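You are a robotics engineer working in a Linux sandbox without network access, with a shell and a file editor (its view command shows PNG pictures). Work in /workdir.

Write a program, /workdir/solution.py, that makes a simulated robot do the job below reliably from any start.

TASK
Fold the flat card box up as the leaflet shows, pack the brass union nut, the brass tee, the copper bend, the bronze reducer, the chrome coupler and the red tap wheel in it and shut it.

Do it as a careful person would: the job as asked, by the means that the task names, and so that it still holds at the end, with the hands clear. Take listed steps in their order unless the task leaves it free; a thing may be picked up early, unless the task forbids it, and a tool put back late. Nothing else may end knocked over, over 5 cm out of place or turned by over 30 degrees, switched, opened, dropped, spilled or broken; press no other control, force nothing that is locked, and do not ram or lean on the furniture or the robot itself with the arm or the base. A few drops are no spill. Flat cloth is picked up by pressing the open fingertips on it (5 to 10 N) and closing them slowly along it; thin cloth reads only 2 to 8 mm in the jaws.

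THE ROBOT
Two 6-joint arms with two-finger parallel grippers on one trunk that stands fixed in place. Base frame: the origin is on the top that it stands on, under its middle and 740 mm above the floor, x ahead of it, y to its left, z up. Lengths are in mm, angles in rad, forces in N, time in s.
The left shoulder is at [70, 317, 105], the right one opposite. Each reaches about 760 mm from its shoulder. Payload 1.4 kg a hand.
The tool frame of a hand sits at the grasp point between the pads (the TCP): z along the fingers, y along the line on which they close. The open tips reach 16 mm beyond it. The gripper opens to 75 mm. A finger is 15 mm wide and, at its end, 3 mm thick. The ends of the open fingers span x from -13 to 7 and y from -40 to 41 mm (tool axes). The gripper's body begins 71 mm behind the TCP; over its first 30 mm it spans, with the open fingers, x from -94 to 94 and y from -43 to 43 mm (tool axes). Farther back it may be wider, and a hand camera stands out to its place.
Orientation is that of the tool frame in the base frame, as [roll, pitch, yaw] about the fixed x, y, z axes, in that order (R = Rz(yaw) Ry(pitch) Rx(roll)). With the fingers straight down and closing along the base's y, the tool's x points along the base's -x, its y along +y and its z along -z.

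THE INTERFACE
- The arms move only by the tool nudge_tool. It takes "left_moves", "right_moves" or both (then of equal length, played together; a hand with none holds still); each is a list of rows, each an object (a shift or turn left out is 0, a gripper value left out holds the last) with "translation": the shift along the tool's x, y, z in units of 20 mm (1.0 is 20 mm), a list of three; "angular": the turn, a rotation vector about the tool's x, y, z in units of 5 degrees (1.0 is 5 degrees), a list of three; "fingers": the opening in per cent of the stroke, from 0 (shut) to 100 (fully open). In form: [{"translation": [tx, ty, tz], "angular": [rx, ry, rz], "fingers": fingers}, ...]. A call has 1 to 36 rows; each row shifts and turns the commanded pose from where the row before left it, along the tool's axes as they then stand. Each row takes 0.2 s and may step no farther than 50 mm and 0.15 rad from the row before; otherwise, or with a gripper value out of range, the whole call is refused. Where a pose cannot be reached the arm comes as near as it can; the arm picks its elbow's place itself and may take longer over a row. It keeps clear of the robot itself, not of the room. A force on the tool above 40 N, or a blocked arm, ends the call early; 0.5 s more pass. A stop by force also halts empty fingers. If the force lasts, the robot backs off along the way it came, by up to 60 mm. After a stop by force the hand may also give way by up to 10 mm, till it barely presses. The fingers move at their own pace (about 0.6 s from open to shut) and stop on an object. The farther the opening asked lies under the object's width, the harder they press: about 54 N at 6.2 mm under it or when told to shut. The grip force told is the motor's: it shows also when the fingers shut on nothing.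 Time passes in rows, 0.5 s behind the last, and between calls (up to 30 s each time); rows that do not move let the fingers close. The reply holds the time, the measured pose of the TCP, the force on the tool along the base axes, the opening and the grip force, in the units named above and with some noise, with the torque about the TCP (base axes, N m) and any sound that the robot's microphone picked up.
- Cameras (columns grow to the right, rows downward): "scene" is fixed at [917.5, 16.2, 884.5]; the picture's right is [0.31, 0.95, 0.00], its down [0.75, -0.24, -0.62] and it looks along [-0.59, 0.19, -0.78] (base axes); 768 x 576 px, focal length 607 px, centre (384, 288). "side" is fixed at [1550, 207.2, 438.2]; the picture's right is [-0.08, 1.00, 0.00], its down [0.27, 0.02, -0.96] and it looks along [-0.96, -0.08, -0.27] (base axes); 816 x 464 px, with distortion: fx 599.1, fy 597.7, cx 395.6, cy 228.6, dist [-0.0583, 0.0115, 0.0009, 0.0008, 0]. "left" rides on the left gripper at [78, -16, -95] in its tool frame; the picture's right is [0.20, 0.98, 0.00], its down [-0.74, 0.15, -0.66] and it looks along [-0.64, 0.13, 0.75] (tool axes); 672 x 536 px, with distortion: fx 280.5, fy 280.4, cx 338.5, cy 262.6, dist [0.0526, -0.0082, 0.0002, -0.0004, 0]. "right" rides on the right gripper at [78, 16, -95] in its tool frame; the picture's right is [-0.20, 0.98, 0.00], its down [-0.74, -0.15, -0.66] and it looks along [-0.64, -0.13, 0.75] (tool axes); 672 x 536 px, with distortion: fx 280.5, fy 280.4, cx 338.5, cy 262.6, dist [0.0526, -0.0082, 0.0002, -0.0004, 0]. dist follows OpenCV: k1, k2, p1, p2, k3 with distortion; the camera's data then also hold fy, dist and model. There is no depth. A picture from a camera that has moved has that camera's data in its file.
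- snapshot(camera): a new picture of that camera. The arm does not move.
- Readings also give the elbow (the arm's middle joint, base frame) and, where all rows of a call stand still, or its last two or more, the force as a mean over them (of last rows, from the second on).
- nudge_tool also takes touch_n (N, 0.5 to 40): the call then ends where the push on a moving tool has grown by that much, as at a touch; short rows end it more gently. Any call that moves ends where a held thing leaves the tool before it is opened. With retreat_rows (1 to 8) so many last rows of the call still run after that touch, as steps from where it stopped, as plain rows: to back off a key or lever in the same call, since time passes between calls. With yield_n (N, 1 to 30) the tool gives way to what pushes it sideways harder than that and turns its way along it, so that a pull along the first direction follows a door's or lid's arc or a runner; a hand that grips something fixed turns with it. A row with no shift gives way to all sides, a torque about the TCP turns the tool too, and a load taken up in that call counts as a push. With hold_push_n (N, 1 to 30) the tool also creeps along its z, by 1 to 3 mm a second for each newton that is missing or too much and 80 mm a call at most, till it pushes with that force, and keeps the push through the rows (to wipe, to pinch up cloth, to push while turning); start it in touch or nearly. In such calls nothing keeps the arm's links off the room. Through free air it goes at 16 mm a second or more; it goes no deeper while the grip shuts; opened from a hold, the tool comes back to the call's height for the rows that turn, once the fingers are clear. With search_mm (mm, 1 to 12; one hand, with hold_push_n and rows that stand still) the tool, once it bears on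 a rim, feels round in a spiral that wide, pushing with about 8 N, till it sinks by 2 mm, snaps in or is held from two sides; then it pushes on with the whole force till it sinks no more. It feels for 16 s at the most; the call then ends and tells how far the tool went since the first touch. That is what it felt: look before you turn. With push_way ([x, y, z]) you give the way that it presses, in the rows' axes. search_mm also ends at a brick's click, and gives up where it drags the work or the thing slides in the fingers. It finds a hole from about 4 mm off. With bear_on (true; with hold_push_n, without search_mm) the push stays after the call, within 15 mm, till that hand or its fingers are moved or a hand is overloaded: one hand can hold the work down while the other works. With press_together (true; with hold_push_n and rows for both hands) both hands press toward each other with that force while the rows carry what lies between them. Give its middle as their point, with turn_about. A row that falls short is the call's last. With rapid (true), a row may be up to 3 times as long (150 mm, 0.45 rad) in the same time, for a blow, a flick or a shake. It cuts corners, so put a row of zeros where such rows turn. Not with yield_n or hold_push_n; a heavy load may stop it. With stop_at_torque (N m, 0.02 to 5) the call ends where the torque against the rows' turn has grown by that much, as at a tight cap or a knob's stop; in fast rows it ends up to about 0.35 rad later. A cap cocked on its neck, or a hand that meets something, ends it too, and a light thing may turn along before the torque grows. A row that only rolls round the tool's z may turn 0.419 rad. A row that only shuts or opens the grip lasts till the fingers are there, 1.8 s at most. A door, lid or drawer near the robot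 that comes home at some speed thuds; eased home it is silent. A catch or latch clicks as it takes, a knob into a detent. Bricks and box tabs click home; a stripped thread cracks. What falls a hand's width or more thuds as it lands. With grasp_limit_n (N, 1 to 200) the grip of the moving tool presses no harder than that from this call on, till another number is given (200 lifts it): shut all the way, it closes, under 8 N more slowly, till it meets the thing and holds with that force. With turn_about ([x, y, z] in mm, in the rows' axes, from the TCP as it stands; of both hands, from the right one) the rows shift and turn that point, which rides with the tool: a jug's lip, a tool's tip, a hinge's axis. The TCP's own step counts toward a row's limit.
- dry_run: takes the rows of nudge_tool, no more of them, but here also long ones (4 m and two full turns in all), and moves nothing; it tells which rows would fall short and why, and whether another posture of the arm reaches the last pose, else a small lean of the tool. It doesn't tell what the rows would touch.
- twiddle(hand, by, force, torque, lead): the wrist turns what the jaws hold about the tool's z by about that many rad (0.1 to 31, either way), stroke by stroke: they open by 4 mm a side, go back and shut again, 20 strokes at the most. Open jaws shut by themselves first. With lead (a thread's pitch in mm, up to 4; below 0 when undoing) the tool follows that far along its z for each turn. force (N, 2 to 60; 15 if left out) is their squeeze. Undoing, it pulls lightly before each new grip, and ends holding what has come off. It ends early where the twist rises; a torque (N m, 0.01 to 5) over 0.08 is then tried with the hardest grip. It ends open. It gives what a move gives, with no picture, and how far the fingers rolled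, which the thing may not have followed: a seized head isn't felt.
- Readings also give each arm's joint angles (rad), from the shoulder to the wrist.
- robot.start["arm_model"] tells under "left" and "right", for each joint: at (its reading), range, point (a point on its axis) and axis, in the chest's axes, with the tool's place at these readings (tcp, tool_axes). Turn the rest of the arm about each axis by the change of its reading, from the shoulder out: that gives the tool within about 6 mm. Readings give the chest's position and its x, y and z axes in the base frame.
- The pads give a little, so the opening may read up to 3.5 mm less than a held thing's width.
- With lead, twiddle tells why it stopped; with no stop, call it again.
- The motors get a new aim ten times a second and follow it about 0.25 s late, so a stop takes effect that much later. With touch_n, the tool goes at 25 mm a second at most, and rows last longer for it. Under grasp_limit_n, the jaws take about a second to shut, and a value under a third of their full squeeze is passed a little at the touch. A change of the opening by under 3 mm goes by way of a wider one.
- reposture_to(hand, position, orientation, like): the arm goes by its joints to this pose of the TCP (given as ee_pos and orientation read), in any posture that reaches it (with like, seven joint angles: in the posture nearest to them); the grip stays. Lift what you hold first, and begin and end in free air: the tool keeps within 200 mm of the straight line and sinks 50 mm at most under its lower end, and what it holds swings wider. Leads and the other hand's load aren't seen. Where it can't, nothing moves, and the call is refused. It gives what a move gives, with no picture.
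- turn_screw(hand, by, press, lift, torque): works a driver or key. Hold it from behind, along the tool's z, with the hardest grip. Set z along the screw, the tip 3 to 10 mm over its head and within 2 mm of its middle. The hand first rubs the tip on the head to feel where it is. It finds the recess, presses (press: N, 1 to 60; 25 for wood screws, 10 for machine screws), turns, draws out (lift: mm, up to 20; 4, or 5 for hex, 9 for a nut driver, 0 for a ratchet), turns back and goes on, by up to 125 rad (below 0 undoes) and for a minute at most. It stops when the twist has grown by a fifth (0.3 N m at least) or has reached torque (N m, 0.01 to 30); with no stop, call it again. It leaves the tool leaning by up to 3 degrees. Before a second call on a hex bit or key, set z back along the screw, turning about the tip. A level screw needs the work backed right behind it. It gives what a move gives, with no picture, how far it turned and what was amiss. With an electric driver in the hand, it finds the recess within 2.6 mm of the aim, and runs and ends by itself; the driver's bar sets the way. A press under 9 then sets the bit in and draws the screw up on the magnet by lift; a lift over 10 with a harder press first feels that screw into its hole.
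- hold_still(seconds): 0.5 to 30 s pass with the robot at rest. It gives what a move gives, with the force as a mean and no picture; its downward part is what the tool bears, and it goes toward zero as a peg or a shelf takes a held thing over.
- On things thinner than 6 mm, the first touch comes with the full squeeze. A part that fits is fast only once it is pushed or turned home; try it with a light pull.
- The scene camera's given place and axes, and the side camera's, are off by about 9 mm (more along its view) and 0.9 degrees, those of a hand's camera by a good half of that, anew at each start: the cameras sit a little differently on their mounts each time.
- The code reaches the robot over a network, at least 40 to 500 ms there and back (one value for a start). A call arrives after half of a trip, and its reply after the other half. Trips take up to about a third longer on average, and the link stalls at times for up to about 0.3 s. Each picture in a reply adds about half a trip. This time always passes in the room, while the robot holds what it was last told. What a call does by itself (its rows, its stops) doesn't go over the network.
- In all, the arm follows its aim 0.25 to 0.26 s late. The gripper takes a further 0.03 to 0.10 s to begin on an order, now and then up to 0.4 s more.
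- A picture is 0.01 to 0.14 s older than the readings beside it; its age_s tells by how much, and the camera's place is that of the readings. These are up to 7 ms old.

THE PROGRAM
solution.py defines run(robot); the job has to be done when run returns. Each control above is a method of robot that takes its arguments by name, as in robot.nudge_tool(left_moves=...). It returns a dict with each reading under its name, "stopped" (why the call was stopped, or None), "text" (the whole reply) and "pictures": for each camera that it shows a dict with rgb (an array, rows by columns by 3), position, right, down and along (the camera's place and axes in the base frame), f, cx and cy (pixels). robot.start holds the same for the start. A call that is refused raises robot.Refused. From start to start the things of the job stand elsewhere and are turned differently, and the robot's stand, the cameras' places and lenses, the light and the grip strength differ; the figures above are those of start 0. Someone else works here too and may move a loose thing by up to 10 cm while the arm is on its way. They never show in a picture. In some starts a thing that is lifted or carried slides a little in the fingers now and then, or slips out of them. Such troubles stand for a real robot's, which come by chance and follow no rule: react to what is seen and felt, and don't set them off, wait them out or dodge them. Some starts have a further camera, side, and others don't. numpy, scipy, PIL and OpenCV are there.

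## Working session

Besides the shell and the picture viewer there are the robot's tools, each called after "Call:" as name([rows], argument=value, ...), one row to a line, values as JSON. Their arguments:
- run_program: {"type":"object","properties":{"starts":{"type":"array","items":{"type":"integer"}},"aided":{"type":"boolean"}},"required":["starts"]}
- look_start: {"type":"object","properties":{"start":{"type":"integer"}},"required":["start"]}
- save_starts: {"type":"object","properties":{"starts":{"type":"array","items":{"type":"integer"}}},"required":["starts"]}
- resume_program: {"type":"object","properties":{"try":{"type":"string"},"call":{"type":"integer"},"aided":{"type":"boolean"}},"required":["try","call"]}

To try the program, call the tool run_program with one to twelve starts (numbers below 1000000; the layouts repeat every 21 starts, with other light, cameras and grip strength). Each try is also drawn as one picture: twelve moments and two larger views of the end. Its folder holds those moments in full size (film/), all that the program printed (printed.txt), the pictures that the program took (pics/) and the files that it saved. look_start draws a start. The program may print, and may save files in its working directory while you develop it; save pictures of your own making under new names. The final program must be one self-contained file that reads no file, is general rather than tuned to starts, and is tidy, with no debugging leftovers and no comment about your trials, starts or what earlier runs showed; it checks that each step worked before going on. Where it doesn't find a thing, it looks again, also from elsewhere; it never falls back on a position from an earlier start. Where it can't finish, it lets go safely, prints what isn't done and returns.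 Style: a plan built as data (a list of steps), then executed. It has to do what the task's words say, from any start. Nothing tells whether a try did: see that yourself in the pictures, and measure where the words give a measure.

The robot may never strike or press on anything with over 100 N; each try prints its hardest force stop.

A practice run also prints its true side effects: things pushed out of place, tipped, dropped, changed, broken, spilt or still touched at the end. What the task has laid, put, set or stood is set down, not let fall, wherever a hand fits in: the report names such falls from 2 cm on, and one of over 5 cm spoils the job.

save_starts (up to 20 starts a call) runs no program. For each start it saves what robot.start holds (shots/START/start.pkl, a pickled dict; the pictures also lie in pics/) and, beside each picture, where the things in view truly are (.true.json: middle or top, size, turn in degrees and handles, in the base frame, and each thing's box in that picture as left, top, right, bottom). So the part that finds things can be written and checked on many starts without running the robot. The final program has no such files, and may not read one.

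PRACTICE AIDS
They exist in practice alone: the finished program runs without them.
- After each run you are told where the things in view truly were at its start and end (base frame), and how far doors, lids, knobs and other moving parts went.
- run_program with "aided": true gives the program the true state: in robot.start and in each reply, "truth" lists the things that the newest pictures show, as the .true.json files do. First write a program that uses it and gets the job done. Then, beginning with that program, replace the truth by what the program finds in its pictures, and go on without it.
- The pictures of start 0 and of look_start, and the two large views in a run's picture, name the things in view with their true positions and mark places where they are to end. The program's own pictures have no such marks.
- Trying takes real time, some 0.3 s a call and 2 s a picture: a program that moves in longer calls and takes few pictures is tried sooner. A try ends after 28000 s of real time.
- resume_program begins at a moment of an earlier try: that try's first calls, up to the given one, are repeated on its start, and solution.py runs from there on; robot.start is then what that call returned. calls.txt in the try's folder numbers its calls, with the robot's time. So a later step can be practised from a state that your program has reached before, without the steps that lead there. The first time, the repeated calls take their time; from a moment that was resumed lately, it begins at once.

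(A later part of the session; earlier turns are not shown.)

```bash
cd /workdir; sed -n 621,1250p solution.py
```

```text
    errors, frames = unpack(least_squares(residuals, np.zeros(46 + 3 * len(placements)), method="lm", ftol=1e-3).x)
    return errors, frames, [norm(miss) for miss in misses(errors, frames)]


def find_table(sightings, placements, arms):
    """The table frame, from the edge that the right arm is clamped to: a step in brightness where the warm wood ends.

    The origin lies abreast of the left arm.
    """
    way, distance, foot, flat = -20, 60, arms["right"].foot, panel_poses({})
    for ways, distances, gap in ((np.arange(-70, 71, 1.5), np.arange(-48, 49, 6.0), 7),
                                 (np.arange(-4, 4.1, 0.4), np.arange(-30, 31, 2.0), 3.5),
                                 (np.arange(-1, 1.1, 0.1), np.arange(-8, 8.1, 1.0), 2.5)):
        lines = grid(way + ways, distance + distances)
        outward = np.c_[cos(lines[:, 0]), sin(lines[:, 0])]
        moves = np.c_[foot[:2] + lines[:, 1:] * outward, lines[:, 0]]
        spots = np.array([placed(grid([side], np.linspace(100, 750, 28), [0]), moves) for side in (-gap, gap)])
        score = np.zeros(len(lines))
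        for name, _, view, _, placement in sightings:
            shown = np.vstack([view.shows(part).all(0) for part in np.array_split(spots, 20, axis=1)])
            for row in spots:
                shown[shown] = ~behind_card(apply(inv(placements[placement]), row[shown]), 1000 * UP, flat)
            inner, outer = view.pixels(spots)
            weight = shown * np.minimum(norm(np.gradient(inner, axis=1), axis=-1) / 20, 1) * (3 if name == "scene" else 1)
            lightness = cv2.GaussianBlur(np.log(view.rgb.mean(2) + 15), (0, 0), 0.7)
            lighter, warmer = (sample(image, inner) - sample(image, outer) for image in (lightness, view.warmth))
            # Seen from outside, the wood ends lower down, at the foot of the table's rim.
            warmer *= (outward @ (view.pose[:2, 3] - foot[:2]) < lines[:, 1])[:, None] | (gap > 5)
            score += (weight * (np.clip(10 * warmer, -1, 1) + np.minimum(8 * abs(lighter) - 1, 1))).sum(1)
        way, distance = lines[score.argmax()]
    if score.max() < 10:
        raise Failed("the table's edge is not to be seen")
    table = planar(*(foot + distance * compass(way))[:2], way + 90)
    return table @ shift(x=apply(inv(table), arms["left"].foot)[0])


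# ---------------------------------------------------------------- seeing the fittings

# Hues: the range of red's share in its warmth. Balls of that radius about the cores make up its shape.
# Grasps: the direction of closing, the width there, and the place (x, y).
Fitting = namedtuple("Fitting", "hues cores radius grasps")


def ring(hues, width, height):
    cores = [(width / 2 - 4) * compass(way) + z * UP for way in range(0, 360, 15) for z in (4 - height / 2, 0, height / 2 - 4)]
    return Fitting(hues, np.array(cores), 4.5, [(way, width, 0, 0) for way in range(0, 180, 15)])


def pipes(hues, ends, grasps, radius=8.5):
    return Fitting(hues, np.vstack([np.linspace([*a, 0], [*b, 0], 10) for a, b in ends]), radius, grasps)


BRASS = (-0.3, 0.26)
FITTINGS = {
    "brass union nut": ring(BRASS, 34, 15),
    "brass tee": pipes(BRASS, [((-16, -6), (16, -6)), ((0, -6), (0, 9))], [(90, 31, 0, 0), (0, 44, 0, -3)]),
    "copper bend": pipes((0.45, 0.6), [((-9, -9), (11, -9)), ((-9, -9), (-9, 11))], [(0, 36, 0, -5), (90, 36, -5, 0)]),
    "bronze reducer": ring((0.33, 0.42), 31, 20),
    "chrome coupler": pipes(None, [((-12, 0), (12, 0))], [(90, 22, 0, 0), (0, 38, 0, 0)], 11),
    "red tap wheel": ring((0.7, 1.05), 38, 15),
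}
PIXEL = 1.5             # of a top view
MID_HEIGHT = 12.5
PATCH = grid(*[np.arange(-24, 25) * PIXEL] * 2, [0])


def blurred(image, mm):
    return cv2.GaussianBlur(image, (0, 0), mm / PIXEL)


def looks_like(rgb, seen, hues):
    """How much each pixel of a top view looks like metal or paint of those hues, from 0 to 1; chrome has none."""
    red, green, blue = np.log(rgb + 8).transpose(2, 0, 1)
    warmth = red - blue
    if hues:
        hue = (red - green) / np.maximum(warmth, 0.1)
        likeness = ramp(warmth, 0.1, 0.9) * ramp(abs(hue - np.clip(hue, *hues)), 0.14, 0)
        likeness = seen * ramp(likeness, min(np.median(likeness[seen]), 0.7), 0.9)
        glare = seen * ramp(rgb[..., :2].min(2), 225, 245) * ramp(blurred(likeness, 6), 0.08, 0.25)
        return np.maximum(likeness, glare)
    # On the grey tray chrome shows by its glints, on wood and card as a spot that is less warm.
    ground = np.log(cv2.medianBlur(np.uint8(rgb), 41) + np.float32(8))
    ground_warmth, lighter = ground[..., 0] - ground[..., 2], blurred(green, 2) - ground[..., 1]
    tray = ramp(ground_warmth, 0.41, 0.29)
    bare = min(np.percentile([*ground_warmth[seen & (tray < 0.5)], 0.67], 25), 0.67)
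    glints = np.maximum(ramp(np.sqrt(abs(cv2.cornerMinEigenVal(green, 7))), 0.04, 0.2), ramp(lighter, 0.08, 0.44))
    glints *= ramp(blurred(ramp(warmth, 0.4, 0.7), 12), 0.18, 0)
    cool = ramp(blurred(np.minimum(ground_warmth, bare) - warmth, 6), 0.09, 0.19) * ramp(lighter, -0.58, -0.18)
    return seen * (glints * tray + cool * (1 - tray))


def stencil(cores, radius, ray):
    """A kernel that gives the mean over a shape, as it shows along that ray, less the mean around it."""
    across = np.eye(3) - np.outer(ray, ray)
    beyond = cdist(PATCH @ across, cores @ across).min(1).reshape(49, 49) - radius
    on, around = beyond < 0, (beyond > 2) & (beyond < 8)
    return np.float32(on / on.sum() - around / around.sum())


def matches(fitting, likeness, corner, eye):
    """The best few (score, x, y, yaw) of a fitting in a top view that begins at corner and is seen from eye."""
    blobs = cv2.GaussianBlur(likeness, (0, 0), 6) - cv2.GaussianBlur(likeness, (0, 0), 14)
    padded = np.pad(likeness, 32)
    for _ in range(4):
        i, j = np.unravel_index(blobs.argmax(), blobs.shape)
        cv2.circle(blobs, (int(j), int(i)), 20, -1, -1)
        place = corner + PIXEL * np.array([i, j, 0])
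        yaws = range(0, 360, 6) if len(fitting.grasps) < 3 else [0]
        kernels = (stencil(fitting.cores @ turn("z", -yaw), fitting.radius, unit(place - eye)) for yaw in yaws)
        score = np.array([cv2.matchTemplate(padded[i:i + 65, j:j + 65], kernel, cv2.TM_CCORR) for kernel in kernels])
        k, *offset = np.unravel_index(score.argmax(), score.shape)
        yield score.max(), *(place[:2] + PIXEL * (np.array(offset) - 8)), yaws[k]


def find_fittings(view, frame, half, free):
    """The poses and scores of the fittings within half (x, y) of a level frame's origin, at points that are free."""
    axes = [np.arange(-h, h, PIXEL) for h in half]
    points = apply(frame, grid(*axes, [MID_HEIGHT]))
    seen = (view.shows(points) & free(points)).reshape(len(axes[0]), -1)
    if not seen.any():
        return {}
    rgb = sample(view.rgb, view.pixels(points).reshape(*seen.shape, 2))
    corner, eye = np.array([-half[0], -half[1], MID_HEIGHT]), apply(inv(frame), view.pose[:3, 3])
    options = [[None] + [(name, *match) for match in matches(fitting, looks_like(rgb, seen, fitting.hues), corner, eye)
                         if match[0] > 0.37] for name, fitting in FITTINGS.items()]
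    choices = ([option for option in choice if option] for choice in product(*options))
    apart = (c for c in choices if all(math.dist(a[2:4], b[2:4]) > 22 for a, b in combinations(c, 2)))
    best = max(apart, key=lambda choice: sum(option[1] ** 2 for option in choice))
    return {name: (frame @ planar(*place), score) for name, score, *place in best}


# ---------------------------------------------------------------- moving

NO_PUSH = np.zeros(3)
FULL_SQUEEZE = 200
ASTRAY = math.radians(0.8)  # a free joint that is farther off shows that a row has fallen short unreported
FARTHEST_BACK = -0.6        # a shoulder that leans back more swings the elbow out behind the robot
TRUNK = np.array([(0, 0, 15, 55), (0, 0, 45, 55), (0, 0, 90, 42)] + [(-0.4 * t, 0, 90 + t, 28) for t in range(30, 400, 30)])


def gap(balls, others):
    return (cdist(balls[:, :3], others[:, :3]) - balls[:, 3:] - others[:, 3]).min()


class Rig:
    """The two arms and what is known of the box. Poses and pushes are given in the box frame."""

    def __init__(self, robot):
        self.robot, self.reply, self.sounds = robot, robot.start, ""
        self.arms = {hand: Arm(hand, robot.start) for hand in HANDS}
        self.scene = camera_pose(robot.start["pictures"]["scene"])
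        self.box, self.table, self.angles = np.eye(4), None, {}
        self.sightings, self.overviews, self.placements = [], [], []
        self.fittings, self.missed = {}, []
        self.holder, self.pinching = None, False
        self.carrying = None        # the pose in which the left hand took the fitting that it holds

    def joints(self, hand):
        return np.array(self.reply[hand + "_joint angles"])[JOINTS]

    def width(self, hand):
        return self.reply[hand + "_gripper_width"]

    def at(self, hand):
        return inv(self.box) @ self.arms[hand].tip(self.joints(hand))

    def aim(self, hand):
        return inv(self.box) @ self.arms[hand].tip(self.arms[hand].goal)

    def balls(self, hand):
        return self.arms[hand].balls(self.joints(hand), self.width(hand))

    def call(self, tool, **arguments):
        reply = getattr(self.robot, tool)(**arguments)
        self.sounds += " ".join(re.findall(r"heard:.*", reply["text"]))
        if tool != "snapshot":
            self.reply = reply
        return reply

    def wait(self, seconds):
        self.call("hold_still", seconds=seconds)

    def view(self, camera):
        balls = np.vstack([TRUNK] + [self.balls(hand)[:-1 if hand == camera else None] for hand in HANDS])
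        for _ in range(3):
            picture = self.call("snapshot", camera=camera)["pictures"][camera]
            if camera == "scene":
                return View(picture, self.scene, balls)
            arm = self.arms[camera]
            creep = inv(reading(self.reply, camera) @ TIP @ arm.mount) @ camera_pose(picture)
            view = View(picture, arm.tip(self.joints(camera)) @ arm.true_mount() @ creep, balls)
            if norm(creep[:3, 3]) < 2.5:
                break
            self.wait(0.5)
        return view

    def command(self, hand, T):
        """Set the pose from which a hand's next rows count."""
        self.arms[hand].told = T
        with suppress(self.robot.Refused):
            self.call("reposture_to", hand=hand, position=T[:3, 3].tolist(), like=self.reply[hand + "_joint angles"],
                      orientation=Rotation.from_matrix(T[:3, :3]).as_euler("xyz").tolist())

    def resync(self):
        """After a stop the commanded poses are not known; command each arm to where it is."""
        for hand in HANDS:
            self.command(hand, reading(self.reply, hand))

    def play(self, paths, widths, squeeze=None):
        """Run lists of (joints, push) together; a width is an opening or a pair (from, to)."""
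        count, done = max(map(len, paths.values()), default=0), 0
        for hand in paths:
            self.arms[hand].mind(self.joints(hand))
        while done < count:
            moves = {"grasp_limit_n": squeeze} if squeeze else {}
            for hand, path in paths.items():
                moves[hand + "_moves"] = rows = []
                for i in range(done, min(done + 36, count)):
                    rows.append(self.arms[hand].row(*path[min(i, len(path) - 1)]))
                    if hand in widths:
                        rows[-1]["fingers"] = float(np.interp(i + 1, [0, count], np.resize(widths[hand], 2))) / 0.75
            try:
                text, stop = itemgetter("text", "stopped")(self.call("nudge_tool", **moves))
            except self.robot.Refused as refusal:
                text = stop = str(refusal)
            if not stop and "out of reach" not in text:
                done += 36
                continue
            self.resync()
            if "left the tool" not in text or self.carrying is not None:
                for hand, arm in self.arms.items():
                    arm.goal, arm.push = self.joints(hand), NO_PUSH
                raise Failed(stop or "an arm could not reach its pose")
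            self.play({hand: [(arm.goal, arm.push)] * 3 for hand, arm in self.arms.items() if hand not in paths}, {})
            row = re.search(r"row (\d+)", text)
            done += (int(row[1]) if row else len(rows)) - 1
            count = max(count, done + 3)

    def move(self, step=30, angle=0.1, grip=None, squeeze=None, **ways):
        """Move hands together in straight lines, each through a list of poses or (pose, push)."""
        lines = {}
        for hand, way in ways.items():
            way = [p if isinstance(p, tuple) else (p, NO_PUSH) for p in (way if isinstance(way, list) else [way])]
            lines[hand] = [(self.box @ self.aim(hand), self.arms[hand].push)]
            lines[hand] += [(self.box @ T, self.box[:3, :3] @ push) for T, push in way]
        paths = {hand: [] for hand in ways}
        for k in range(1, max(map(len, lines.values()))):
            legs = {hand: (line[min(k, len(line)) - 1], line[min(k, len(line) - 1)]) for hand, line in lines.items()}
            n = max(math.ceil(strides(A, B, step, angle) + norm(g - f) / 3 - 1e-6) for (A, f), (B, g) in legs.values())
            for hand, ((A, f), (B, g)) in legs.items():
                for t in np.linspace(0, 1, max(n, 1) + 1)[1:]:
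                    paths[hand].append((self.arms[hand].solve(blend(A, B, t))[0], f + (g - f) * t))
        self.play(paths, grip or {}, squeeze)

    def follow(self, hand, stages, step, most):
        """Move through (pose, push) stages, and make up with so many newtons at most for what the hand lags."""
        arm, R, extra = self.arms[hand], self.box[:3, :3], np.zeros(3)
        for T, push in stages:
            self.move(step=step, **{hand: (T, push + extra)})
            lag = (T - self.at(hand))[:3, 3]
            if norm(lag) > 22:
                raise Failed(f"the {hand} hand is stuck")
            extra = extra + 0.7 * arm.force_for(arm.goal, R @ lag) @ R
            extra *= most / max(norm(extra), most)

    def grip(self, hand, width):
        self.play({hand: [(self.arms[hand].goal, self.arms[hand].push)]}, {hand: width})

    def robot_gap(self, hand, balls):
        """The least room between an arm's balls and the trunk, the other arm or its own upper arm."""
        own = np.vstack([[*self.arms[hand].foot + 40 * UP, 45], balls[:9] + [0, 0, 0, 5]])
        return min(gap(balls, TRUNK), gap(balls, self.balls(OTHER[hand])) - 15, gap(balls[19:], own))

    def crowding(self, hand, path, width, farthest_back=FARTHEST_BACK):
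        """How much a path of the joints crowds the robot, the box and the table; 0 if it is clear."""
        card = np.pad(apply(self.box, card_points(self.angles)), [(0, 0), (0, 1)])
        total = 0
        for q in path:
            balls = self.arms[hand].balls(q, width)
            gaps = [self.robot_gap(hand, balls), gap(balls, card)]
< truncated lines 282-294 >
... 110)]
        routes += [[start @ shift(z=-50), end @ shift(z=-50)]]
        routes += [[pose([*start[:2, 3], high], start[:3, :3]), pose([*end[:2, 3], high], end[:3, :3])]
                   for high in (130, 180)]
        best, farthest_back = None, min(FARTHEST_BACK, arm.goal[1], arm.solve(end)[0][1])
        for route in routes:
            path = [arm.goal]
            for T in route + [end]:
                path += arm.swing(path[-1], arm.solve(T)[0])
            opening = max(width, self.width(hand)) if len(path) < 6 else width
            crowding = self.crowding(hand, path[1:-1], opening, farthest_back)
            if best is None or crowding + 15 * len(path) < best[0]:
                best = crowding + 15 * len(path), path
            if crowding < 20:
                break
        self.play({hand: [(q, NO_PUSH) for q in best[1][1:]]}, {hand: width})
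        if (abs(self.joints(hand) - arm.goal) > STICTION + ASTRAY).any():
            self.command(hand, arm.told)

    def lift_off(self, hand, height=60):
        """Ease a hand's push and take it straight up."""
        self.move(**{hand: [self.aim(hand), shift(z=height) @ self.aim(hand)]})


# ---------------------------------------------------------------- finding and placing the blank

# Ways to look at the blank: height of the tips; heading and way of leaning, from the arm's own bearing; lean.
FIRST_LOOKS = [(140, 0, 0, 15), (110, 5, -60, 20), (50, 10, 0, 5), (110, 40, 40, 22)]
CLOSER_LOOKS = [(120, 0, 0, 15), (80, 0, 65, 30), (80, 0, -65, 30), (80, 0, 0, 35), (80, -65, 0, 12), (80, 65, 0, 12)]
AT_EDGE = planar(-55, 29, 0)
PARKING = {"left": (20, 330), "right": (-25, 330)}


def looking_at(target, R, height):
    """The pose of a hand, turned by R, in which its camera shows the target clear of the fingers."""
    eye, ray = R @ [78, 0, -111], R @ [-sin(24), 0, cos(24)]
    return pose(target - eye - ray * (target[2] - height - eye[2]) / ray[2], R)


def bearing_from(rig, hand, point):
    """The compass direction, in the box frame, in which an arm reaches for that point."""
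    return bearing(point - apply(inv(rig.box), rig.arms[hand].foot))


def park(rig, hand, width=75):
    way, radius = PARKING[hand]
    place = rig.arms[hand].foot + radius * compass(way) + 170 * UP
    rig.travel(hand, inv(rig.box) @ pose(place, upright(way, 15)), width)


def search_from_afar(rig):
    """Find the box again in the scene camera's picture."""
    frame, quality = search_box(rig.view("scene"), rig.box, rig.angles)
    if quality < 0.15:
        raise Failed("the box is not to be seen")
    rig.box = frame


def sight_blank(rig, hand, goal):
    """Look at the flat blank from that pose, if there is room; the sighting, or None."""
    if rig.crowding(hand, [rig.arms[hand].solve(rig.box @ goal)[0]], 75) > 100:
        return None
    rig.travel(hand, goal, 75)
    rig.wait(0.5)
    view = rig.view(hand)
    camera = find_camera(view, rig.box)
    if camera is None:
        camera = find_camera(view, find_box([view], rig.box, {}, 104, 10, finest=5)[0])
    return None if camera is None else Sighting(hand, rig.joints(hand), view, camera, len(rig.placements))


def sight_from_afar(rig):
    """The scene camera's sighting of the flat blank, or None."""
    view = rig.view("scene")
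    camera = find_camera(view, rig.box)
    if camera is None:
        camera = find_camera(view, search_blank(view, rig.box))
    return None if camera is None else Sighting("scene", None, view, camera, len(rig.placements))


def take_sightings(rig, looks):
    """Look at the flat blank with all cameras, and correct the arms' models, the box frame and the table's by it."""
    sightings, target = list(rig.sightings), np.array([0, 10, 0])
    for hand in HANDS:
        way = bearing_from(rig, hand, target)
        goals = (looking_at(target, leaning(way + heading, way + toward, lean), z) for z, heading, toward, lean in looks)
        sightings += filter(None, [sight_blank(rig, hand, goal) for goal in goals])
        park(rig, hand)
    overviews = rig.overviews + list(filter(None, [sight_from_afar(rig)]))
    while all(sum(s.hand == hand and s.placement == len(rig.placements) for s in sightings) >= 2 for hand in HANDS):
        errors, frames, misses = fit_arms(rig.arms, sightings, rig.placements + [rig.box])
        if max(misses) < 2.5:
            break
        del sightings[np.argmax(misses)]
    else:
        raise Failed("too few looks at the blank agree")
    for hand in HANDS:
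        rig.arms[hand].errors = errors[hand]
    rig.sightings, rig.overviews, rig.placements, rig.box = sightings, overviews, frames, frames[-1]
    for s in sightings + overviews:
        s.view.pose = frames[s.placement] @ s.camera
    if overviews:
        rig.scene = overviews[-1].view.pose
    rig.table = find_table(sightings + overviews, frames, rig.arms)


def survey(rig, middle):
    """Look for the blank around that place with each hand's camera, from high up."""
    target = (inv(rig.box) @ middle)[:3, 3]
    for hand in HANDS:
        rig.travel(hand, looking_at(target, upright(bearing_from(rig, hand, target), 15), 180), 75)
        view = rig.view(hand)
        park(rig, hand)
        frame = search_blank(view, middle)
        if find_camera(view, frame) is not None:
            rig.box = frame
            return


def find_blank(rig):
    rig.box = middle = shift(*(rig.arms["left"].foot + rig.arms["right"].foot) / 2 + [180, 60, 0])
    for hand in HANDS:
        start = rig.aim(hand)
        rig.move(**{hand: shift(z=max(185 - start[2, 3], 0)) @ start})
    for hand in HANDS:
        park(rig, hand)
    view = rig.view("scene")
    rig.box = search_blank(view, middle)
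    if find_camera(view, rig.box) is None:
        survey(rig, middle)
    take_sightings(rig, FIRST_LOOKS)


def slide(rig, goal):
    """Press two shut hands on the card and draw it toward a frame, as far as the table bears them."""
    move = inv(rig.box) @ goal

    def spot(hand, place, share=0):
        point = apply(blend(np.eye(4), move, share), [*place, CARD])
        return pose(point, upright(bearing_from(rig, hand, point), 4))

    def borne(hand, place):
        """The largest share of the move that leaves a hand over the table; the card lags behind the hands."""
        return max((share for share in np.arange(0.05, 1.3, 0.05)
                    if (inv(rig.table) @ rig.box @ spot(hand, place, share))[1, 3] > 15), default=0)

    def merit(place):
        arm = rig.arms["right"]
        room = rig.robot_gap("right", arm.balls(arm.solve(rig.box @ spot("right", place))[0], 0))
        return min(room, 14) + 10 * borne("right", place)

    flat = not rig.angles
    places = {"left": (118, 50) if flat else (70, 200)}
    rig.travel("left", shift(z=35) @ spot("left", places["left"]), 0)
    places["right"] = max([(-118, 50), (-118, 15), (-118, -20), (-115, -55)], key=merit) if flat else (-30, 10)
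    rig.travel("right", shift(z=35) @ spot("right", places["right"]), 0)
    share = min(borne(*item) for item in places.items())
    starts, ends = ({hand: spot(hand, places[hand], t) for hand in HANDS} for t in (0, share))
    press = -4 * UP
    pulls = {hand: press + 1.8 * unit((ends[hand] - starts[hand])[:3, 3]) for hand in HANDS}
    rig.move(step=15, **{h: [shift(z=3) @ starts[h], (starts[h], press)] for h in HANDS})
    rig.move(step=12, **{h: [(starts[h], pulls[h]), (ends[h], pulls[h])] for h in HANDS})
    rig.move(step=15, **{h: [ends[h], shift(z=85) @ ends[h]] for h in HANDS})
    rig.box = rig.box @ blend(np.eye(4), move, 0.7 * share)


def at_edge(rig, slack=1.0):
    miss = inv(rig.table @ AT_EDGE) @ rig.box
    return abs(miss[0, 3]) < 12 * slack and abs(miss[1, 3]) < 5 * slack and abs(yaw_of(miss)) < 2.5 * slack


def bring_to_edge(rig):
    """Slide the blank till its front hangs over the table's edge, where fingers get under it."""
    for _ in range(7):
        if at_edge(rig):
            return
        slide(rig, rig.table @ AT_EDGE)
        rig.box, quality = find_box([rig.view(hand) for hand in HANDS], rig.box, rig.angles, 56, 12)
        if quality < 0.25:
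            for hand in HANDS:
                park(rig, hand)
            search_from_afar(rig)
    raise Failed("the blank does not come to the table's edge")


def measured(rig):
    """Whether the arms have been measured against the blank where it now lies."""
    return rig.table is not None and np.allclose(rig.placements[-1], rig.box)


def measure_arms(rig):
    for hand in HANDS:
        park(rig, hand)
    keep_track(rig, ["scene", *HANDS])
    take_sightings(rig, CLOSER_LOOKS)


# ---------------------------------------------------------------- keeping track of the box

PINCH = pose([-20, -65.8, 12], upright(0))
WALLS = ("floor", "left side", "right side", "front wall", "left back ear", "right back ear")
LOOKOUTS = {
    "left flank": ("right", pose([-150, 0, 95], upright(0, 15))),
    "left front": ("right", pose([-160, -28, 95], upright(0, 15))),
    "left corner": ("right", pose([-160, -90, 85], upright(25, 15))),
    "right flank": ("left", pose([150, 0, 95], upright(-175, 15))),
    "right corner": ("left", pose([170, 110, 110], upright(-130, 15))),
    "by the lid": ("left", pose([190, 190, 150], upright(-165, 25))),
}


def firm_panels(angles):
    """The panels whose places are sure: those that still lie flat, and the walls once they are locked."""
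    locked = angles.get("inner wall", 0) > 80
    return [name for name, T in panel_poses(angles).items() if np.allclose(T, np.eye(4)) or locked and name in WALLS]


def locate(rig, views):
    """Correct the box frame by these views, if they show it well; whether they show it at all."""
    firm = firm_panels(rig.angles)
    frame, quality = find_box(views, rig.box, rig.angles, 6, 2, firm)
    if quality < 0.35:
        moved, better = find_box(views, rig.box, rig.angles, 40 if rig.holder else 112, 20, firm)
        if better > max(quality + 0.08, 0.2):
            frame, quality = moved, better
    if quality > 0.2:
        rig.box = frame
    if rig.pinching:
        jaws = rig.at("right")
        rig.box = rig.box @ planar(*jaws[:2, 3], wrap(yaw_of(jaws), 180)) @ shift(-jaws[0, 3], -PINCH[1, 3])
    return quality > 0.15


def keep_track(rig, cameras):
    """Correct the box frame by these cameras where they are; if they do not show the box, search for it."""
    if not locate(rig, [rig.view(camera) for camera in cameras]):
        search_from_afar(rig)


def look_from(rig, place):
    """A view by a camera where it is, or from a lookout if there is room for the hand."""
    if place in LOOKOUTS:
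        place, goal = LOOKOUTS[place]
        if rig.crowding(place, [rig.arms[place].solve(rig.box @ goal)[0]], rig.width(place)) < 100:
            rig.travel(place, goal, rig.width(place))
    return rig.view(place)


def creases_stand(rig, rounds, creases):
    """Whether each crease, given as (least, usual, most) angle, shows within its bounds.

    Each round adds the views from one or more places, till they show that it is so.
    """
    rig.angles.update({name: usual for name, (_, usual, _) in creases.items()})
    views = []
    for places in rounds:
        views += [look_from(rig, place) for place in places.split(", ")]
        good = locate(rig, views)
        for name, (least, usual, most) in creases.items():
            angle, quality = find_angle(views, rig.box, rig.angles, name, usual)
            if quality > 0.2:
                rig.angles[name] = angle
            good &= quality > 0.2 and least <= angle <= most
        if good:
            return True
    return False


# ---------------------------------------------------------------- folding the walls

SIGN = {"left": -1, "right": 1}
FRONT = ["left corner", "left front", "scene"]
FRONT_HINGE = np.array([0, -69.2, CARD / 2])


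def rays(way, angle):
    """For a panel that lay flat toward way and is raised by angle: the way out along it, and its inner normal."""
    return cos(angle) * compass(way) + sin(angle) * UP, cos(angle) * UP - sin(angle) * compass(way)


def let_go_of_card(rig):
    if rig.pinching:
        rig.move(grip={"right": 32}, right=pose([*rig.at("right")[:2, 3], PINCH[2, 3]], PINCH[:3, :3]))
    if rig.holder:
        rig.lift_off(rig.holder, 70)
    rig.holder, rig.pinching = None, False


def hold_down(rig, hand, place, R, force):
    """Press shut fingers on the card at the table's edge, so that the other hand can work on it."""
    spot = pose([*place, CARD], R)
    if rig.holder == hand:
        way = [rig.aim(hand), shift(z=12) @ rig.aim(hand), shift(z=12) @ spot]
    else:
        if rig.holder:
            other = rig.holder
            let_go_of_card(rig)
            rig.travel(other, LOOKOUTS[OTHER[other] + " flank"][1], 0)
        rig.travel(hand, shift(z=65) @ spot, 0)
        if not locate(rig, [rig.view(h) for h in HANDS]) or not at_edge(rig, 2.5):
            bring_to_edge(rig)
            rig.travel(hand, shift(z=65) @ spot, 0)
        way = [shift(z=3) @ spot]
    rig.move(**{hand: way + [(spot, -force * UP)]})
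    rig.holder = hand


def raise_side(rig, side):
    """Get a finger under the overhanging end of a side and fold it well past upright, since it springs back."""
    s, hand, way, opening = SIGN[side], OTHER[side], 90 - 90 * SIGN[side], 38

    def stage(angle):
        slant = np.clip(angle, 45, 85)
        (out, normal), (shaft, across) = rays(way, angle), rays(way, slant)
        tip = np.array([s * 96.5, np.interp(angle, [20, 90], [-58, -45]), CARD / 2])
        tip += 45 * out - 22 * shaft if angle <= 45 else np.interp(angle, [45, 90, 135], [23, 27, 32]) * out
        tip -= np.interp(angle, [90, 135], [1.5, 3]) * normal
        push = normal * np.interp(angle, [0, 5, 10, 20, 45, 80, 95, 135], [0, 2, 3.5, 4, 4, 5, 6.5, 7.5])
        push -= out * np.interp(angle, [0, 5, 10, 20, 30, 45, 90, 135], [0, 3, 5, 4, 2.5, 0, 0, -3])
        R = leaning(-90, way + 180, 90 - slant) @ turn("y", -22 if s > 0 else -5)
        return pose(tip + across * opening / 2, R), push

    hold_down(rig, side, (-15 * s, 10), leaning(-80, 0, 33) if s > 0 else leaning(-90, -140, 33), 23)
    first = max(rig.angles.get(side + " side", 0) - 15, 0)
    start = stage(first)[0]
    entry = start @ shift(z=-45) if first else shift(x=30 * s) @ start
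    rig.travel(hand, shift(20 * s, -5, 55) @ entry, opening)
    rig.move(step=15, **{hand: [entry, entry, entry, start]})
    rig.move(step=7, **{hand: [start] + [stage(a) for a in (3, 5, 8, *range(10, 46, 5)) if a > first]})
    rig.follow(hand, [stage(a) for a in (45, 65, 85, 105, 120, 132, 141, 141) if a > first], 10, 4)
    rig.wait(1.5)
    rig.move(step=12, **{hand: [stage(a)[0] for a in (115, 95, 80)] + [stage(80)[0] @ shift(z=-45)]})


def fold_ear(rig, side, end):
    """Sweep an ear of a raised side inward with shut fingers; end is -1 at the front and 1 at the back."""
    s, hand = SIGN[side], OTHER[side]
```

```bash
cd /workdir; sed -n 1251,1620p solution.py
```

```text
    def stage(angle, height=None):
        R, radius, stand_off, low = leaning(90 * end, 0, np.interp(angle, [30, 90], [27, 8])), 35, 7, 16
        force = np.interp(angle, [-20, 0, 20, 90, 150, 170], [0, 2, 1.5, 1, 1.5, 2.5])
        if s > 0:
            pitch = np.interp(angle, [90, 160], [38, 15]) if end > 0 else 20
            R = leaning(-90, 180, np.interp(angle, [40, 110], [30, 0])) @ turn("y", -pitch)
            radius = 37 if end > 0 else np.interp(angle, [40, 110], [44, 38])
            stand_off = np.interp(angle, [40, 90, 130], [7, 10 if end > 0 else 13, 8.5])
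            low = 16 if end > 0 else np.interp(angle, [40, 90], [16, 22])
        out, normal = np.array([[-sin(angle), cos(angle), 0], [-cos(angle), -sin(angle), 0]]) * [s, end, 1]
        hinge = np.array([s * np.interp(angle, [0, 90, 150], [96, 99, 102]), 65.8 * end, height or low])
        return pose(hinge + radius * out - stand_off * normal, R), force * normal

    if rig.holder != side or rig.aim(side)[1, 3] > 12 or abs(rig.aim(side)[0, 3] + 15) < 8:
        hold_down(rig, side, *(((-45, 0), leaning(-80, 0, 30)) if s > 0 else ((10, 10), leaning(-90, -140, 30))), 19)
    first = max(rig.angles.get(f"{side} {'back' if end > 0 else 'front'} ear", 0) - 40, -40)
    rig.travel(hand, stage(first, 75)[0], 0)
    rig.move(step=25, **{hand: stage(first)[0]})
    last = 160 + 20 * end
    rig.follow(hand, [stage(a) for a in (*range(-20, last + 1, 20), last) if a > first], 10, 3)
    rig.wait(1)
    back = [stage(135), stage(110), stage(100, 70)] if end > 0 else [stage(105), stage(95, 70)]
    rig.move(step=15, **{hand: [T for T, _ in back]})


def straighten_side(rig, side):
    """Push a side back up that has leant outward while its ears were folded."""
    s, hand = SIGN[side], OTHER[side]
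    R = leaning(-90, 180, 6) @ turn("y", -20) if s > 0 else leaning(-90, 0, 8)
    rig.travel(hand, pose([135 * s, 0, 70], R), 0)
    rig.move(step=20, **{hand: [pose([x * s, 0, z], R) for x, z in ((135, 25), (105, 25), (135, 70))]})


def raise_front(rig):
    """Get shut fingers under the overhanging front panels and swing them up about the floor's crease."""
    def stage(angle):
        (out, normal), (shaft, across) = rays(-90, angle), rays(-90, np.interp(angle, [40, 90], [40, 80]))
        tip = FRONT_HINGE + [-10, 0, 0] + (93 * out - 22 * shaft if angle <= 40 else 71 * out) - 1.5 * normal - 4 * across
        push = normal * np.interp(angle, [0, 5, 15, 25, 90], [0, 2, 3.5, 2.5, 3.5])
        push -= out * np.interp(angle, [0, 5, 15, 30, 40], [0, 2, 3, 1, 0])
        return pose(tip, pointing([np.interp(angle, [40, 90], [0.55, 0.15]), 0, 0] - shaft, across)), push

    rig.travel("right", pose([-170, -120, 110], leaning(-60, 30, 20)), 0)
    hold_down(rig, "left", (5, 22), leaning(-150, -90, 38), 22)
    start = stage(0)[0]
    rig.travel("right", shift(0, -45, 40) @ start, 0)
    rig.move(step=18, right=[shift(y=-40) @ start, start])
    rig.move(step=9, right=[stage(a) for a in (3, 5, 8, *range(10, 40, 5), *range(40, 91, 10))])
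    rig.wait(1)
    rig.move(step=20, right=[stage(70)[0], shift(0, -45, 10) @ stage(45)[0]])


def hold_back_wall(rig):
    if rig.holder != "left" or rig.aim("left")[1, 3] < 80:
        hold_down(rig, "left", (0, 95), leaning(-125, -90, 35), 20)


def crease_wall_top(rig):
    """Slip the jaws over the raised panels down to the wall's top crease, and roll them to break it."""
    def stage(wall, slant, force=0, back=None):
        (out, normal), (shaft, across) = rays(-90, wall), rays(-90, slant)
        tip = FRONT_HINGE + [-30, 0, 0] + 43 * out + (1.5 * normal - 3 * across if back is None else back * shaft)
        return pose(tip, leaning(0, 90, 90 - slant) @ turn("y", -np.interp(slant, [45, 100], [25, 0]))), -force * normal

    hold_back_wall(rig)
    wall = rig.angles["front wall"]
    slant = wall + rig.angles.get("wall top", 0)
    rig.travel("right", shift(z=-12) @ stage(wall, slant, back=80)[0], 50)
    rig.move(step=15, right=[stage(wall, slant, back=70), stage(wall, slant, back=0)])
    rig.grip("right", 6)
    for stages in ([(45, 65, 4), (35, 85, 6)], [(28, 110, 6), (26, 130, 6)]):
        rig.move(step=6, angle=0.06, right=[stage(*s) for s in stages])
        rig.wait(1.5)
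    rig.move(step=10, right=[stage(35, 115, 2), stage(45, 105)])
    rig.move(step=15, grip={"right": 42}, right=stage(45, 105, back=60))


def astride_front(opening, height, force=0, lean=0):
    """The outer finger lies against the upright front wall with its tip at that height, the other is inside."""
    R = leaning(0, 90, lean)
    return pose([-10, -70.7, height] + R[:, 1] * opening / 2, R), np.array([0, 1.0, -force])


def roll_inner_wall(rig):
    """Bring the front wall upright and the inner wall over the ears, so that the jaws end astride them."""
    R = leaning(0, 90, 15)

    def stage(slant, wall, force):
        out, normal = rays(-90, slant)
        tip = FRONT_HINGE + [-10, 0, 0] + 45.1 * rays(-90, wall)[0] + 41.7 * out - 1.5 * normal
        return pose(tip - R[:, 1] * 25, R), force * normal

    if rig.angles.get("inner wall", 0) < 15:
        way = [stage(*s) for s in ((95, 42, 0), (115, 58, 1.4), (138, 70, 2.2), (156, 78, 3), (170, 84, 5))]
    else:
        way = [(about(FRONT_HINGE, turn("x", tilt)) @ astride_front(44, 40, 0, 30 - tilt / 2)[0], NO_PUSH)
               for tilt in (50, 35, 20, 0)]
    rig.travel("right", shift(0, -25, 50) @ way[0][0], 44)
    rig.move(right=shift(y=-25) @ way[0][0])
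    rig.move(step=6, right=way + [astride_front(44, 35, 9, 12)])


def fold_inner_wall(rig):
    """Press the inner wall down over the ears with one finger and pinch it to the front wall."""
    hold_back_wall(rig)
    roll_inner_wall(rig)
    for force in (17, 20, 23, 26, 26):
        # The wall drags the ears inward, where they prop it up; they spring back when it is eased.
        rig.move(step=5, grip={"right": 48}, right=astride_front(48, 42, 0, 27))
        rig.move(grip={"right": 41}, right=astride_front(41, 42, 0, 27))
        rig.move(step=6, right=astride_front(41, 35, 9, 15))
        rig.move(step=3, grip={"right": 8}, squeeze=14, right=astride_front(36, 31, force, 15))
        rig.wait(1.5)
        if rig.at("right")[2, 3] < 25:
            break
    else:
        raise Failed("the inner wall does not give way")
    rig.angles["inner wall"] = 30
    rig.move(step=5, right=astride_front(26, 8, 10, 15))
    if rig.width("right") > 31:
        raise Failed("the inner wall is wedged between the jaws")
    for _ in range(3):
        opening = rig.width("right") + 6
        rig.move(angle=0.08, grip={"right": opening}, squeeze=FULL_SQUEEZE, right=astride_front(opening - 2, 6, 5))
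        rig.move(step=4, grip={"right": 8}, right=astride_front(16, 5, 8, 5))
        rig.wait(1)
        if rig.width("right") < 13:
            break


def inner_wall_down(rig):
    _, y, z = rig.at("right")[:3, 3]
    if z > 18 or y < -72 or not 7 < rig.width("right") < 13:
        return False
    rig.angles.update({"front wall": 89, "wall top": 80, "inner wall": 98, "left side": 88, "right side": 88,
                       "left front ear": 90, "right front ear": 90})
    return True


def drag_inner_wall(rig):
    """Pinch the double wall high up and drag the inner one down till its tabs catch in the slots."""
    if rig.at("right")[2, 3] > 30:
        rig.move(step=15, right=astride_front(26, 6)[0])
        rig.move(step=4, grip={"right": 8}, right=astride_front(12, 5, 4))
    rig.grip("right", 18)
    rig.move(step=10, right=astride_front(11, 22))
    rig.grip("right", 8)
    rig.move(right=astride_front(10, 17, 26))
    rig.wait(1.5)
    rig.move(right=astride_front(10, 14, 4))
    rig.grip("right", 30)
    rig.move(step=20, right=astride_front(26, 68)[0])


def seat_tabs(rig):
    """Bring the inner wall's tabs into the slots, then press them home from above."""
    hold_back_wall(rig)
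    astride = rig.at("right")[2, 3] < 30
    if not astride:
        rig.travel("right", astride_front(26, 68)[0], 38)
    if astride or not tabs_clicked(rig):
        drag_inner_wall(rig)
    on_top = pose([-10, -61.5, 48], upright(-90, 5))
    rig.move(angle=0.14, right=shift(z=20) @ on_top)
    rig.move(step=6, right=[shift(z=3) @ on_top, (on_top, -20 * UP)])
    rig.wait(0.5)
    rig.angles.update({"wall top": 88, "inner wall": 92})
    rig.move(right=[on_top, shift(z=20) @ on_top])


def tabs_clicked(rig):
    return rig.sounds.count("click") >= 2


def front_locked(rig):
    pressed = rig.angles["wall top"] > 85
    return pressed and creases_stand(rig, FRONT, {"front wall": (80, 89, 100)}) and tabs_clicked(rig)


# ---------------------------------------------------------------- creasing the lid

# Places of the box in the table frame, where the arms have room for the work and the tray is not in the way.
SQUARE = planar(-60, 56, 0)
FOR_LEFT_WING = planar(-68, 34, -42)
FOR_SHUTTING = planar(-68, 118, -45)


def pinch_box(rig):
    """Take the locked front wall in the right hand."""
    if rig.pinching:
        return
    let_go_of_card(rig)
    for _ in range(3):
        above, from_aside = rig.box @ shift(z=58) @ PINCH, look_from(rig, "right corner")
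        rig.travel("right", shift(z=58) @ PINCH, 36)
        if not locate(rig, [from_aside, rig.view("right")]):
            search_from_afar(rig)
        elif strides(above, rig.box @ shift(z=58) @ PINCH, 25, 0.2) < 1:
            break
    rig.move(step=15, right=[shift(z=55) @ PINCH, PINCH])
    rig.grip("right", 4)
    if not 6.5 < rig.width("right") < 12:
        raise Failed("the front wall is not between the jaws")
    rig.holder, rig.pinching = "right", True
    locate(rig, [])


def place_box(rig, place):
    """Slide the box by its front wall to a place in the table frame."""
    pinch_box(rig)
    for _ in range(3):
        move = inv(rig.box) @ rig.table @ place
        if strides(np.eye(4), move, 10, 0.07) < 1:
            return
        swept = np.vstack([apply(rig.box @ blend(np.eye(4), move, t), card_points(rig.angles)) for t in (0.3, 0.6, 1)])
        if gap(rig.balls("left"), np.pad(swept, [(0, 0), (0, 1)])) < 25:
            park(rig, "left", 62)
        before, goal = rig.at("right"), move @ grasp_on_box(rig)
        rig.move(step=14, angle=0.08, right=[(goal, -UP), (goal, -5 * UP)])
        moved = rig.at("right") @ inv(before)
        rig.box = rig.box @ planar(*moved[:2, 3], yaw_of(moved))
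        locate(rig, [rig.view(hand) for hand in HANDS])
    raise Failed("the box does not slide to its place")


def grasp_on_box(rig):
    """The pose of the pinching hand, wherever along the wall it has come to be."""
    return pose([rig.at("right")[0, 3], *PINCH[1:3, 3]], PINCH[:3, :3])


def edgewise(point, way, flip):
    """The pose in which the jaws pinch the flat blank at that point, the fingers pointing toward way."""
    return pose([*point, CARD / 2], pointing(compass(way), flip * compass(way - 90)))


def lift_lid(rig, edge, top):
    """Tip the box so that a finger gets under that point of the lid's edge, then swing the lid up by it."""
    opening = 70

    def lid(angle):
        return panel_poses({"back wall": angle})["lid"]

    def tipped(angle):
        return about([0, -70.7, 0], turn("x", angle))

    R = (lid(55) @ edgewise(edge, -110, 1))[:3, :3]

    def stage(angle, force=0, tip=0):
        T = tipped(tip) @ lid(angle)
        inward = R[:, 2] if angle < 55 else -T[:3, 1]
        return pose(apply(T, [*edge, 0]) + 27 * inward + lid(55)[:3, 2] * opening / 2, R), force * T[:3, 2]

    place_box(rig, SQUARE)
    start, grasp, bracing = stage(0, tip=15)[0], grasp_on_box(rig), np.array([0, 2.5, -5])
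    rig.travel("left", shift(0, 30, 40) @ start @ shift(z=-30), opening)
    rig.move(step=10, angle=0.06, right=tipped(15) @ grasp)
    rig.move(step=15, left=[shift(0, 30, 20) @ start @ shift(z=-30), shift(0, 8, -6) @ start])
    rig.move(step=8, angle=0.06, right=[(tipped(7.5) @ grasp, bracing), (grasp, bracing)],
             left=[stage(14, 2, 7.5), stage(28, 2.3)])
    rig.move(step=15, left=[stage(angle, 2.3) for angle in (40, 55, 70, top - 10, top)])
    rig.wait(1.5)
    rig.move(step=20, left=[stage(top - 14, 1), stage(56), stage(0.38 * top), stage(0.38 * top)[0] @ shift(z=-55)],
             right=[(grasp, bracing), (grasp, -5 * UP)])


def roll_tab(rig, name, grasp, lead, lowered, top, rest):
    """Pinch a wing or the flap of the raised lid and roll it over; the lid is led down to make room."""
    raised = rig.angles["back wall"]

    def stage(angle, wall=None):
        wall = np.interp(angle, [lead, 100], [raised, lowered]) if wall is None else wall
        return panel_poses({"back wall": wall, name: angle})[name] @ grasp

    first = max(lead, rig.angles.get(name, 0))
    rig.travel("left", stage(first, raised) @ shift(z=-48), 62)
    rig.move(step=15, left=stage(first, raised))
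    rig.grip("left", 0)
    if rig.width("left") < 0.8:
        raise Failed(f"the {name} is not between the jaws")
    rig.move(angle=0.11, left=[stage(angle) for angle in np.linspace(first, top, 10)])
    rig.wait(2.5)
    rig.move(angle=0.14, left=[stage(angle) for angle in np.linspace(top, rest, 5)])
    rig.grip("left", 26)
    rig.move(left=stage(rest) @ shift(z=-52))


def crease_wing(rig, side):
    s = SIGN[side]
    place_box(rig, SQUARE if s > 0 else FOR_LEFT_WING)
    roll_tab(rig, side + " wing", edgewise((108 * s, 205), -90 - 40 * s, s), 10 if s > 0 else 18, 32, 140, 80)


def crease_flap(rig):
    place_box(rig, SQUARE)
    roll_tab(rig, "flap", edgewise((32, 257), -121, 1), 17, 12, 118, 64)


def press_wing(rig, side):
    """Stand one finger on the lid and draw the wing nearly flat with the other, so that it stays upright."""
    way = 90 - 90 * SIGN[side]

    def astride(opening, height=4.2, force=0):
        inner_tip = np.array([42 * SIGN[side], 185, height])
        return pose(inner_tip + rays(way, 20)[0] * opening / 2, leaning(-90, way, 20)), -force * UP

    place_box(rig, SQUARE)
    rig.travel("left", astride(75, 105)[0], 75)
    rig.move(step=15, left=[astride(75, 15), astride(75), astride(75, force=15)])
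    rig.move(step=3.5, grip={"left": (75, 17)}, left=astride(17, force=17))
    rig.wait(1.5)
    rig.move(step=5, grip={"left": (17, 65)}, left=astride(65, force=10))
    rig.move(left=[astride(65), astride(65, 105)])


# ---------------------------------------------------------------- packing

SLOTS = [(-52, 24), (0, 24), (52, 24), (-52, -24), (0, -24), (52, -24), (-26, -30), (26, -30)]
OVER_THE_BOX = [pose([0, 25, 95], upright(-90, 10)), pose([20, -35, 100], upright(-90, 5))]
BESIDE_THE_BOX = pose([155, 5, 66], upright(-60, 20))
LEAST_BEND = 0.8            # a straighter elbow is slow to settle
SEARCH_SPOTS = [(280, 150), (130, 110), (420, 170), (280, 60), (200, 260)]      # in the table frame


def note_fittings(rig, view, frame, half):
    """Note where the fittings lie that a view shows about a frame; a known place is only refined."""
    eye, poses = apply(inv(rig.box), view.pose[:3, 3]), panel_poses(rig.angles)

    def free(points):
        return (apply(inv(rig.table), points)[:, 1] > 5) & ~behind_card(apply(inv(rig.box), points), eye, poses)

    for name, (place, _) in find_fittings(view, frame, half, free).items():
        if norm((rig.fittings.get(name, place) - place)[:2, 3]) < 30:
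            rig.fittings[name] = place


def in_the_box(rig, name):
    return name in rig.fittings and (abs((inv(rig.box) @ rig.fittings[name])[:2, 3]) < [90, 62]).all()


def look_into_box(rig, lookout):
    rig.travel("left", lookout, 62)
    view = rig.view("left")
    locate(rig, [view])
    note_fittings(rig, view, rig.box, (96, 66))


def search_for(rig, name):
    """Look for a fitting from afar, then in the box, then over the table from close by."""
    note_fittings(rig, rig.view("scene"), rig.table @ shift(190, 185), (350, 185))
    if name not in rig.fittings:
        look_into_box(rig, OVER_THE_BOX[0])
    for spot in SEARCH_SPOTS:
        if name in rig.fittings:
            return
        frame = rig.table @ shift(*spot)
        target = (inv(rig.box) @ frame)[:3, 3]
        rig.travel("left", looking_at(target, upright(bearing_from(rig, "left", target) + 15, 15), 110), 62)
        note_fittings(rig, rig.view("left"), frame, (150, 150))
    if name not in rig.fittings:
        raise Failed(f"the {name} is not to be seen")


def hovering(tip, share=1.0):
    return shift(z=30 * share) @ tip @ shift(z=-45 * share)


def grasp_for(rig, name):
    """The best grasp of a fitting that the left hand reaches: its direction, the pose and the width."""
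    arm, place = rig.arms["left"], inv(rig.box) @ rig.fittings[name]
```

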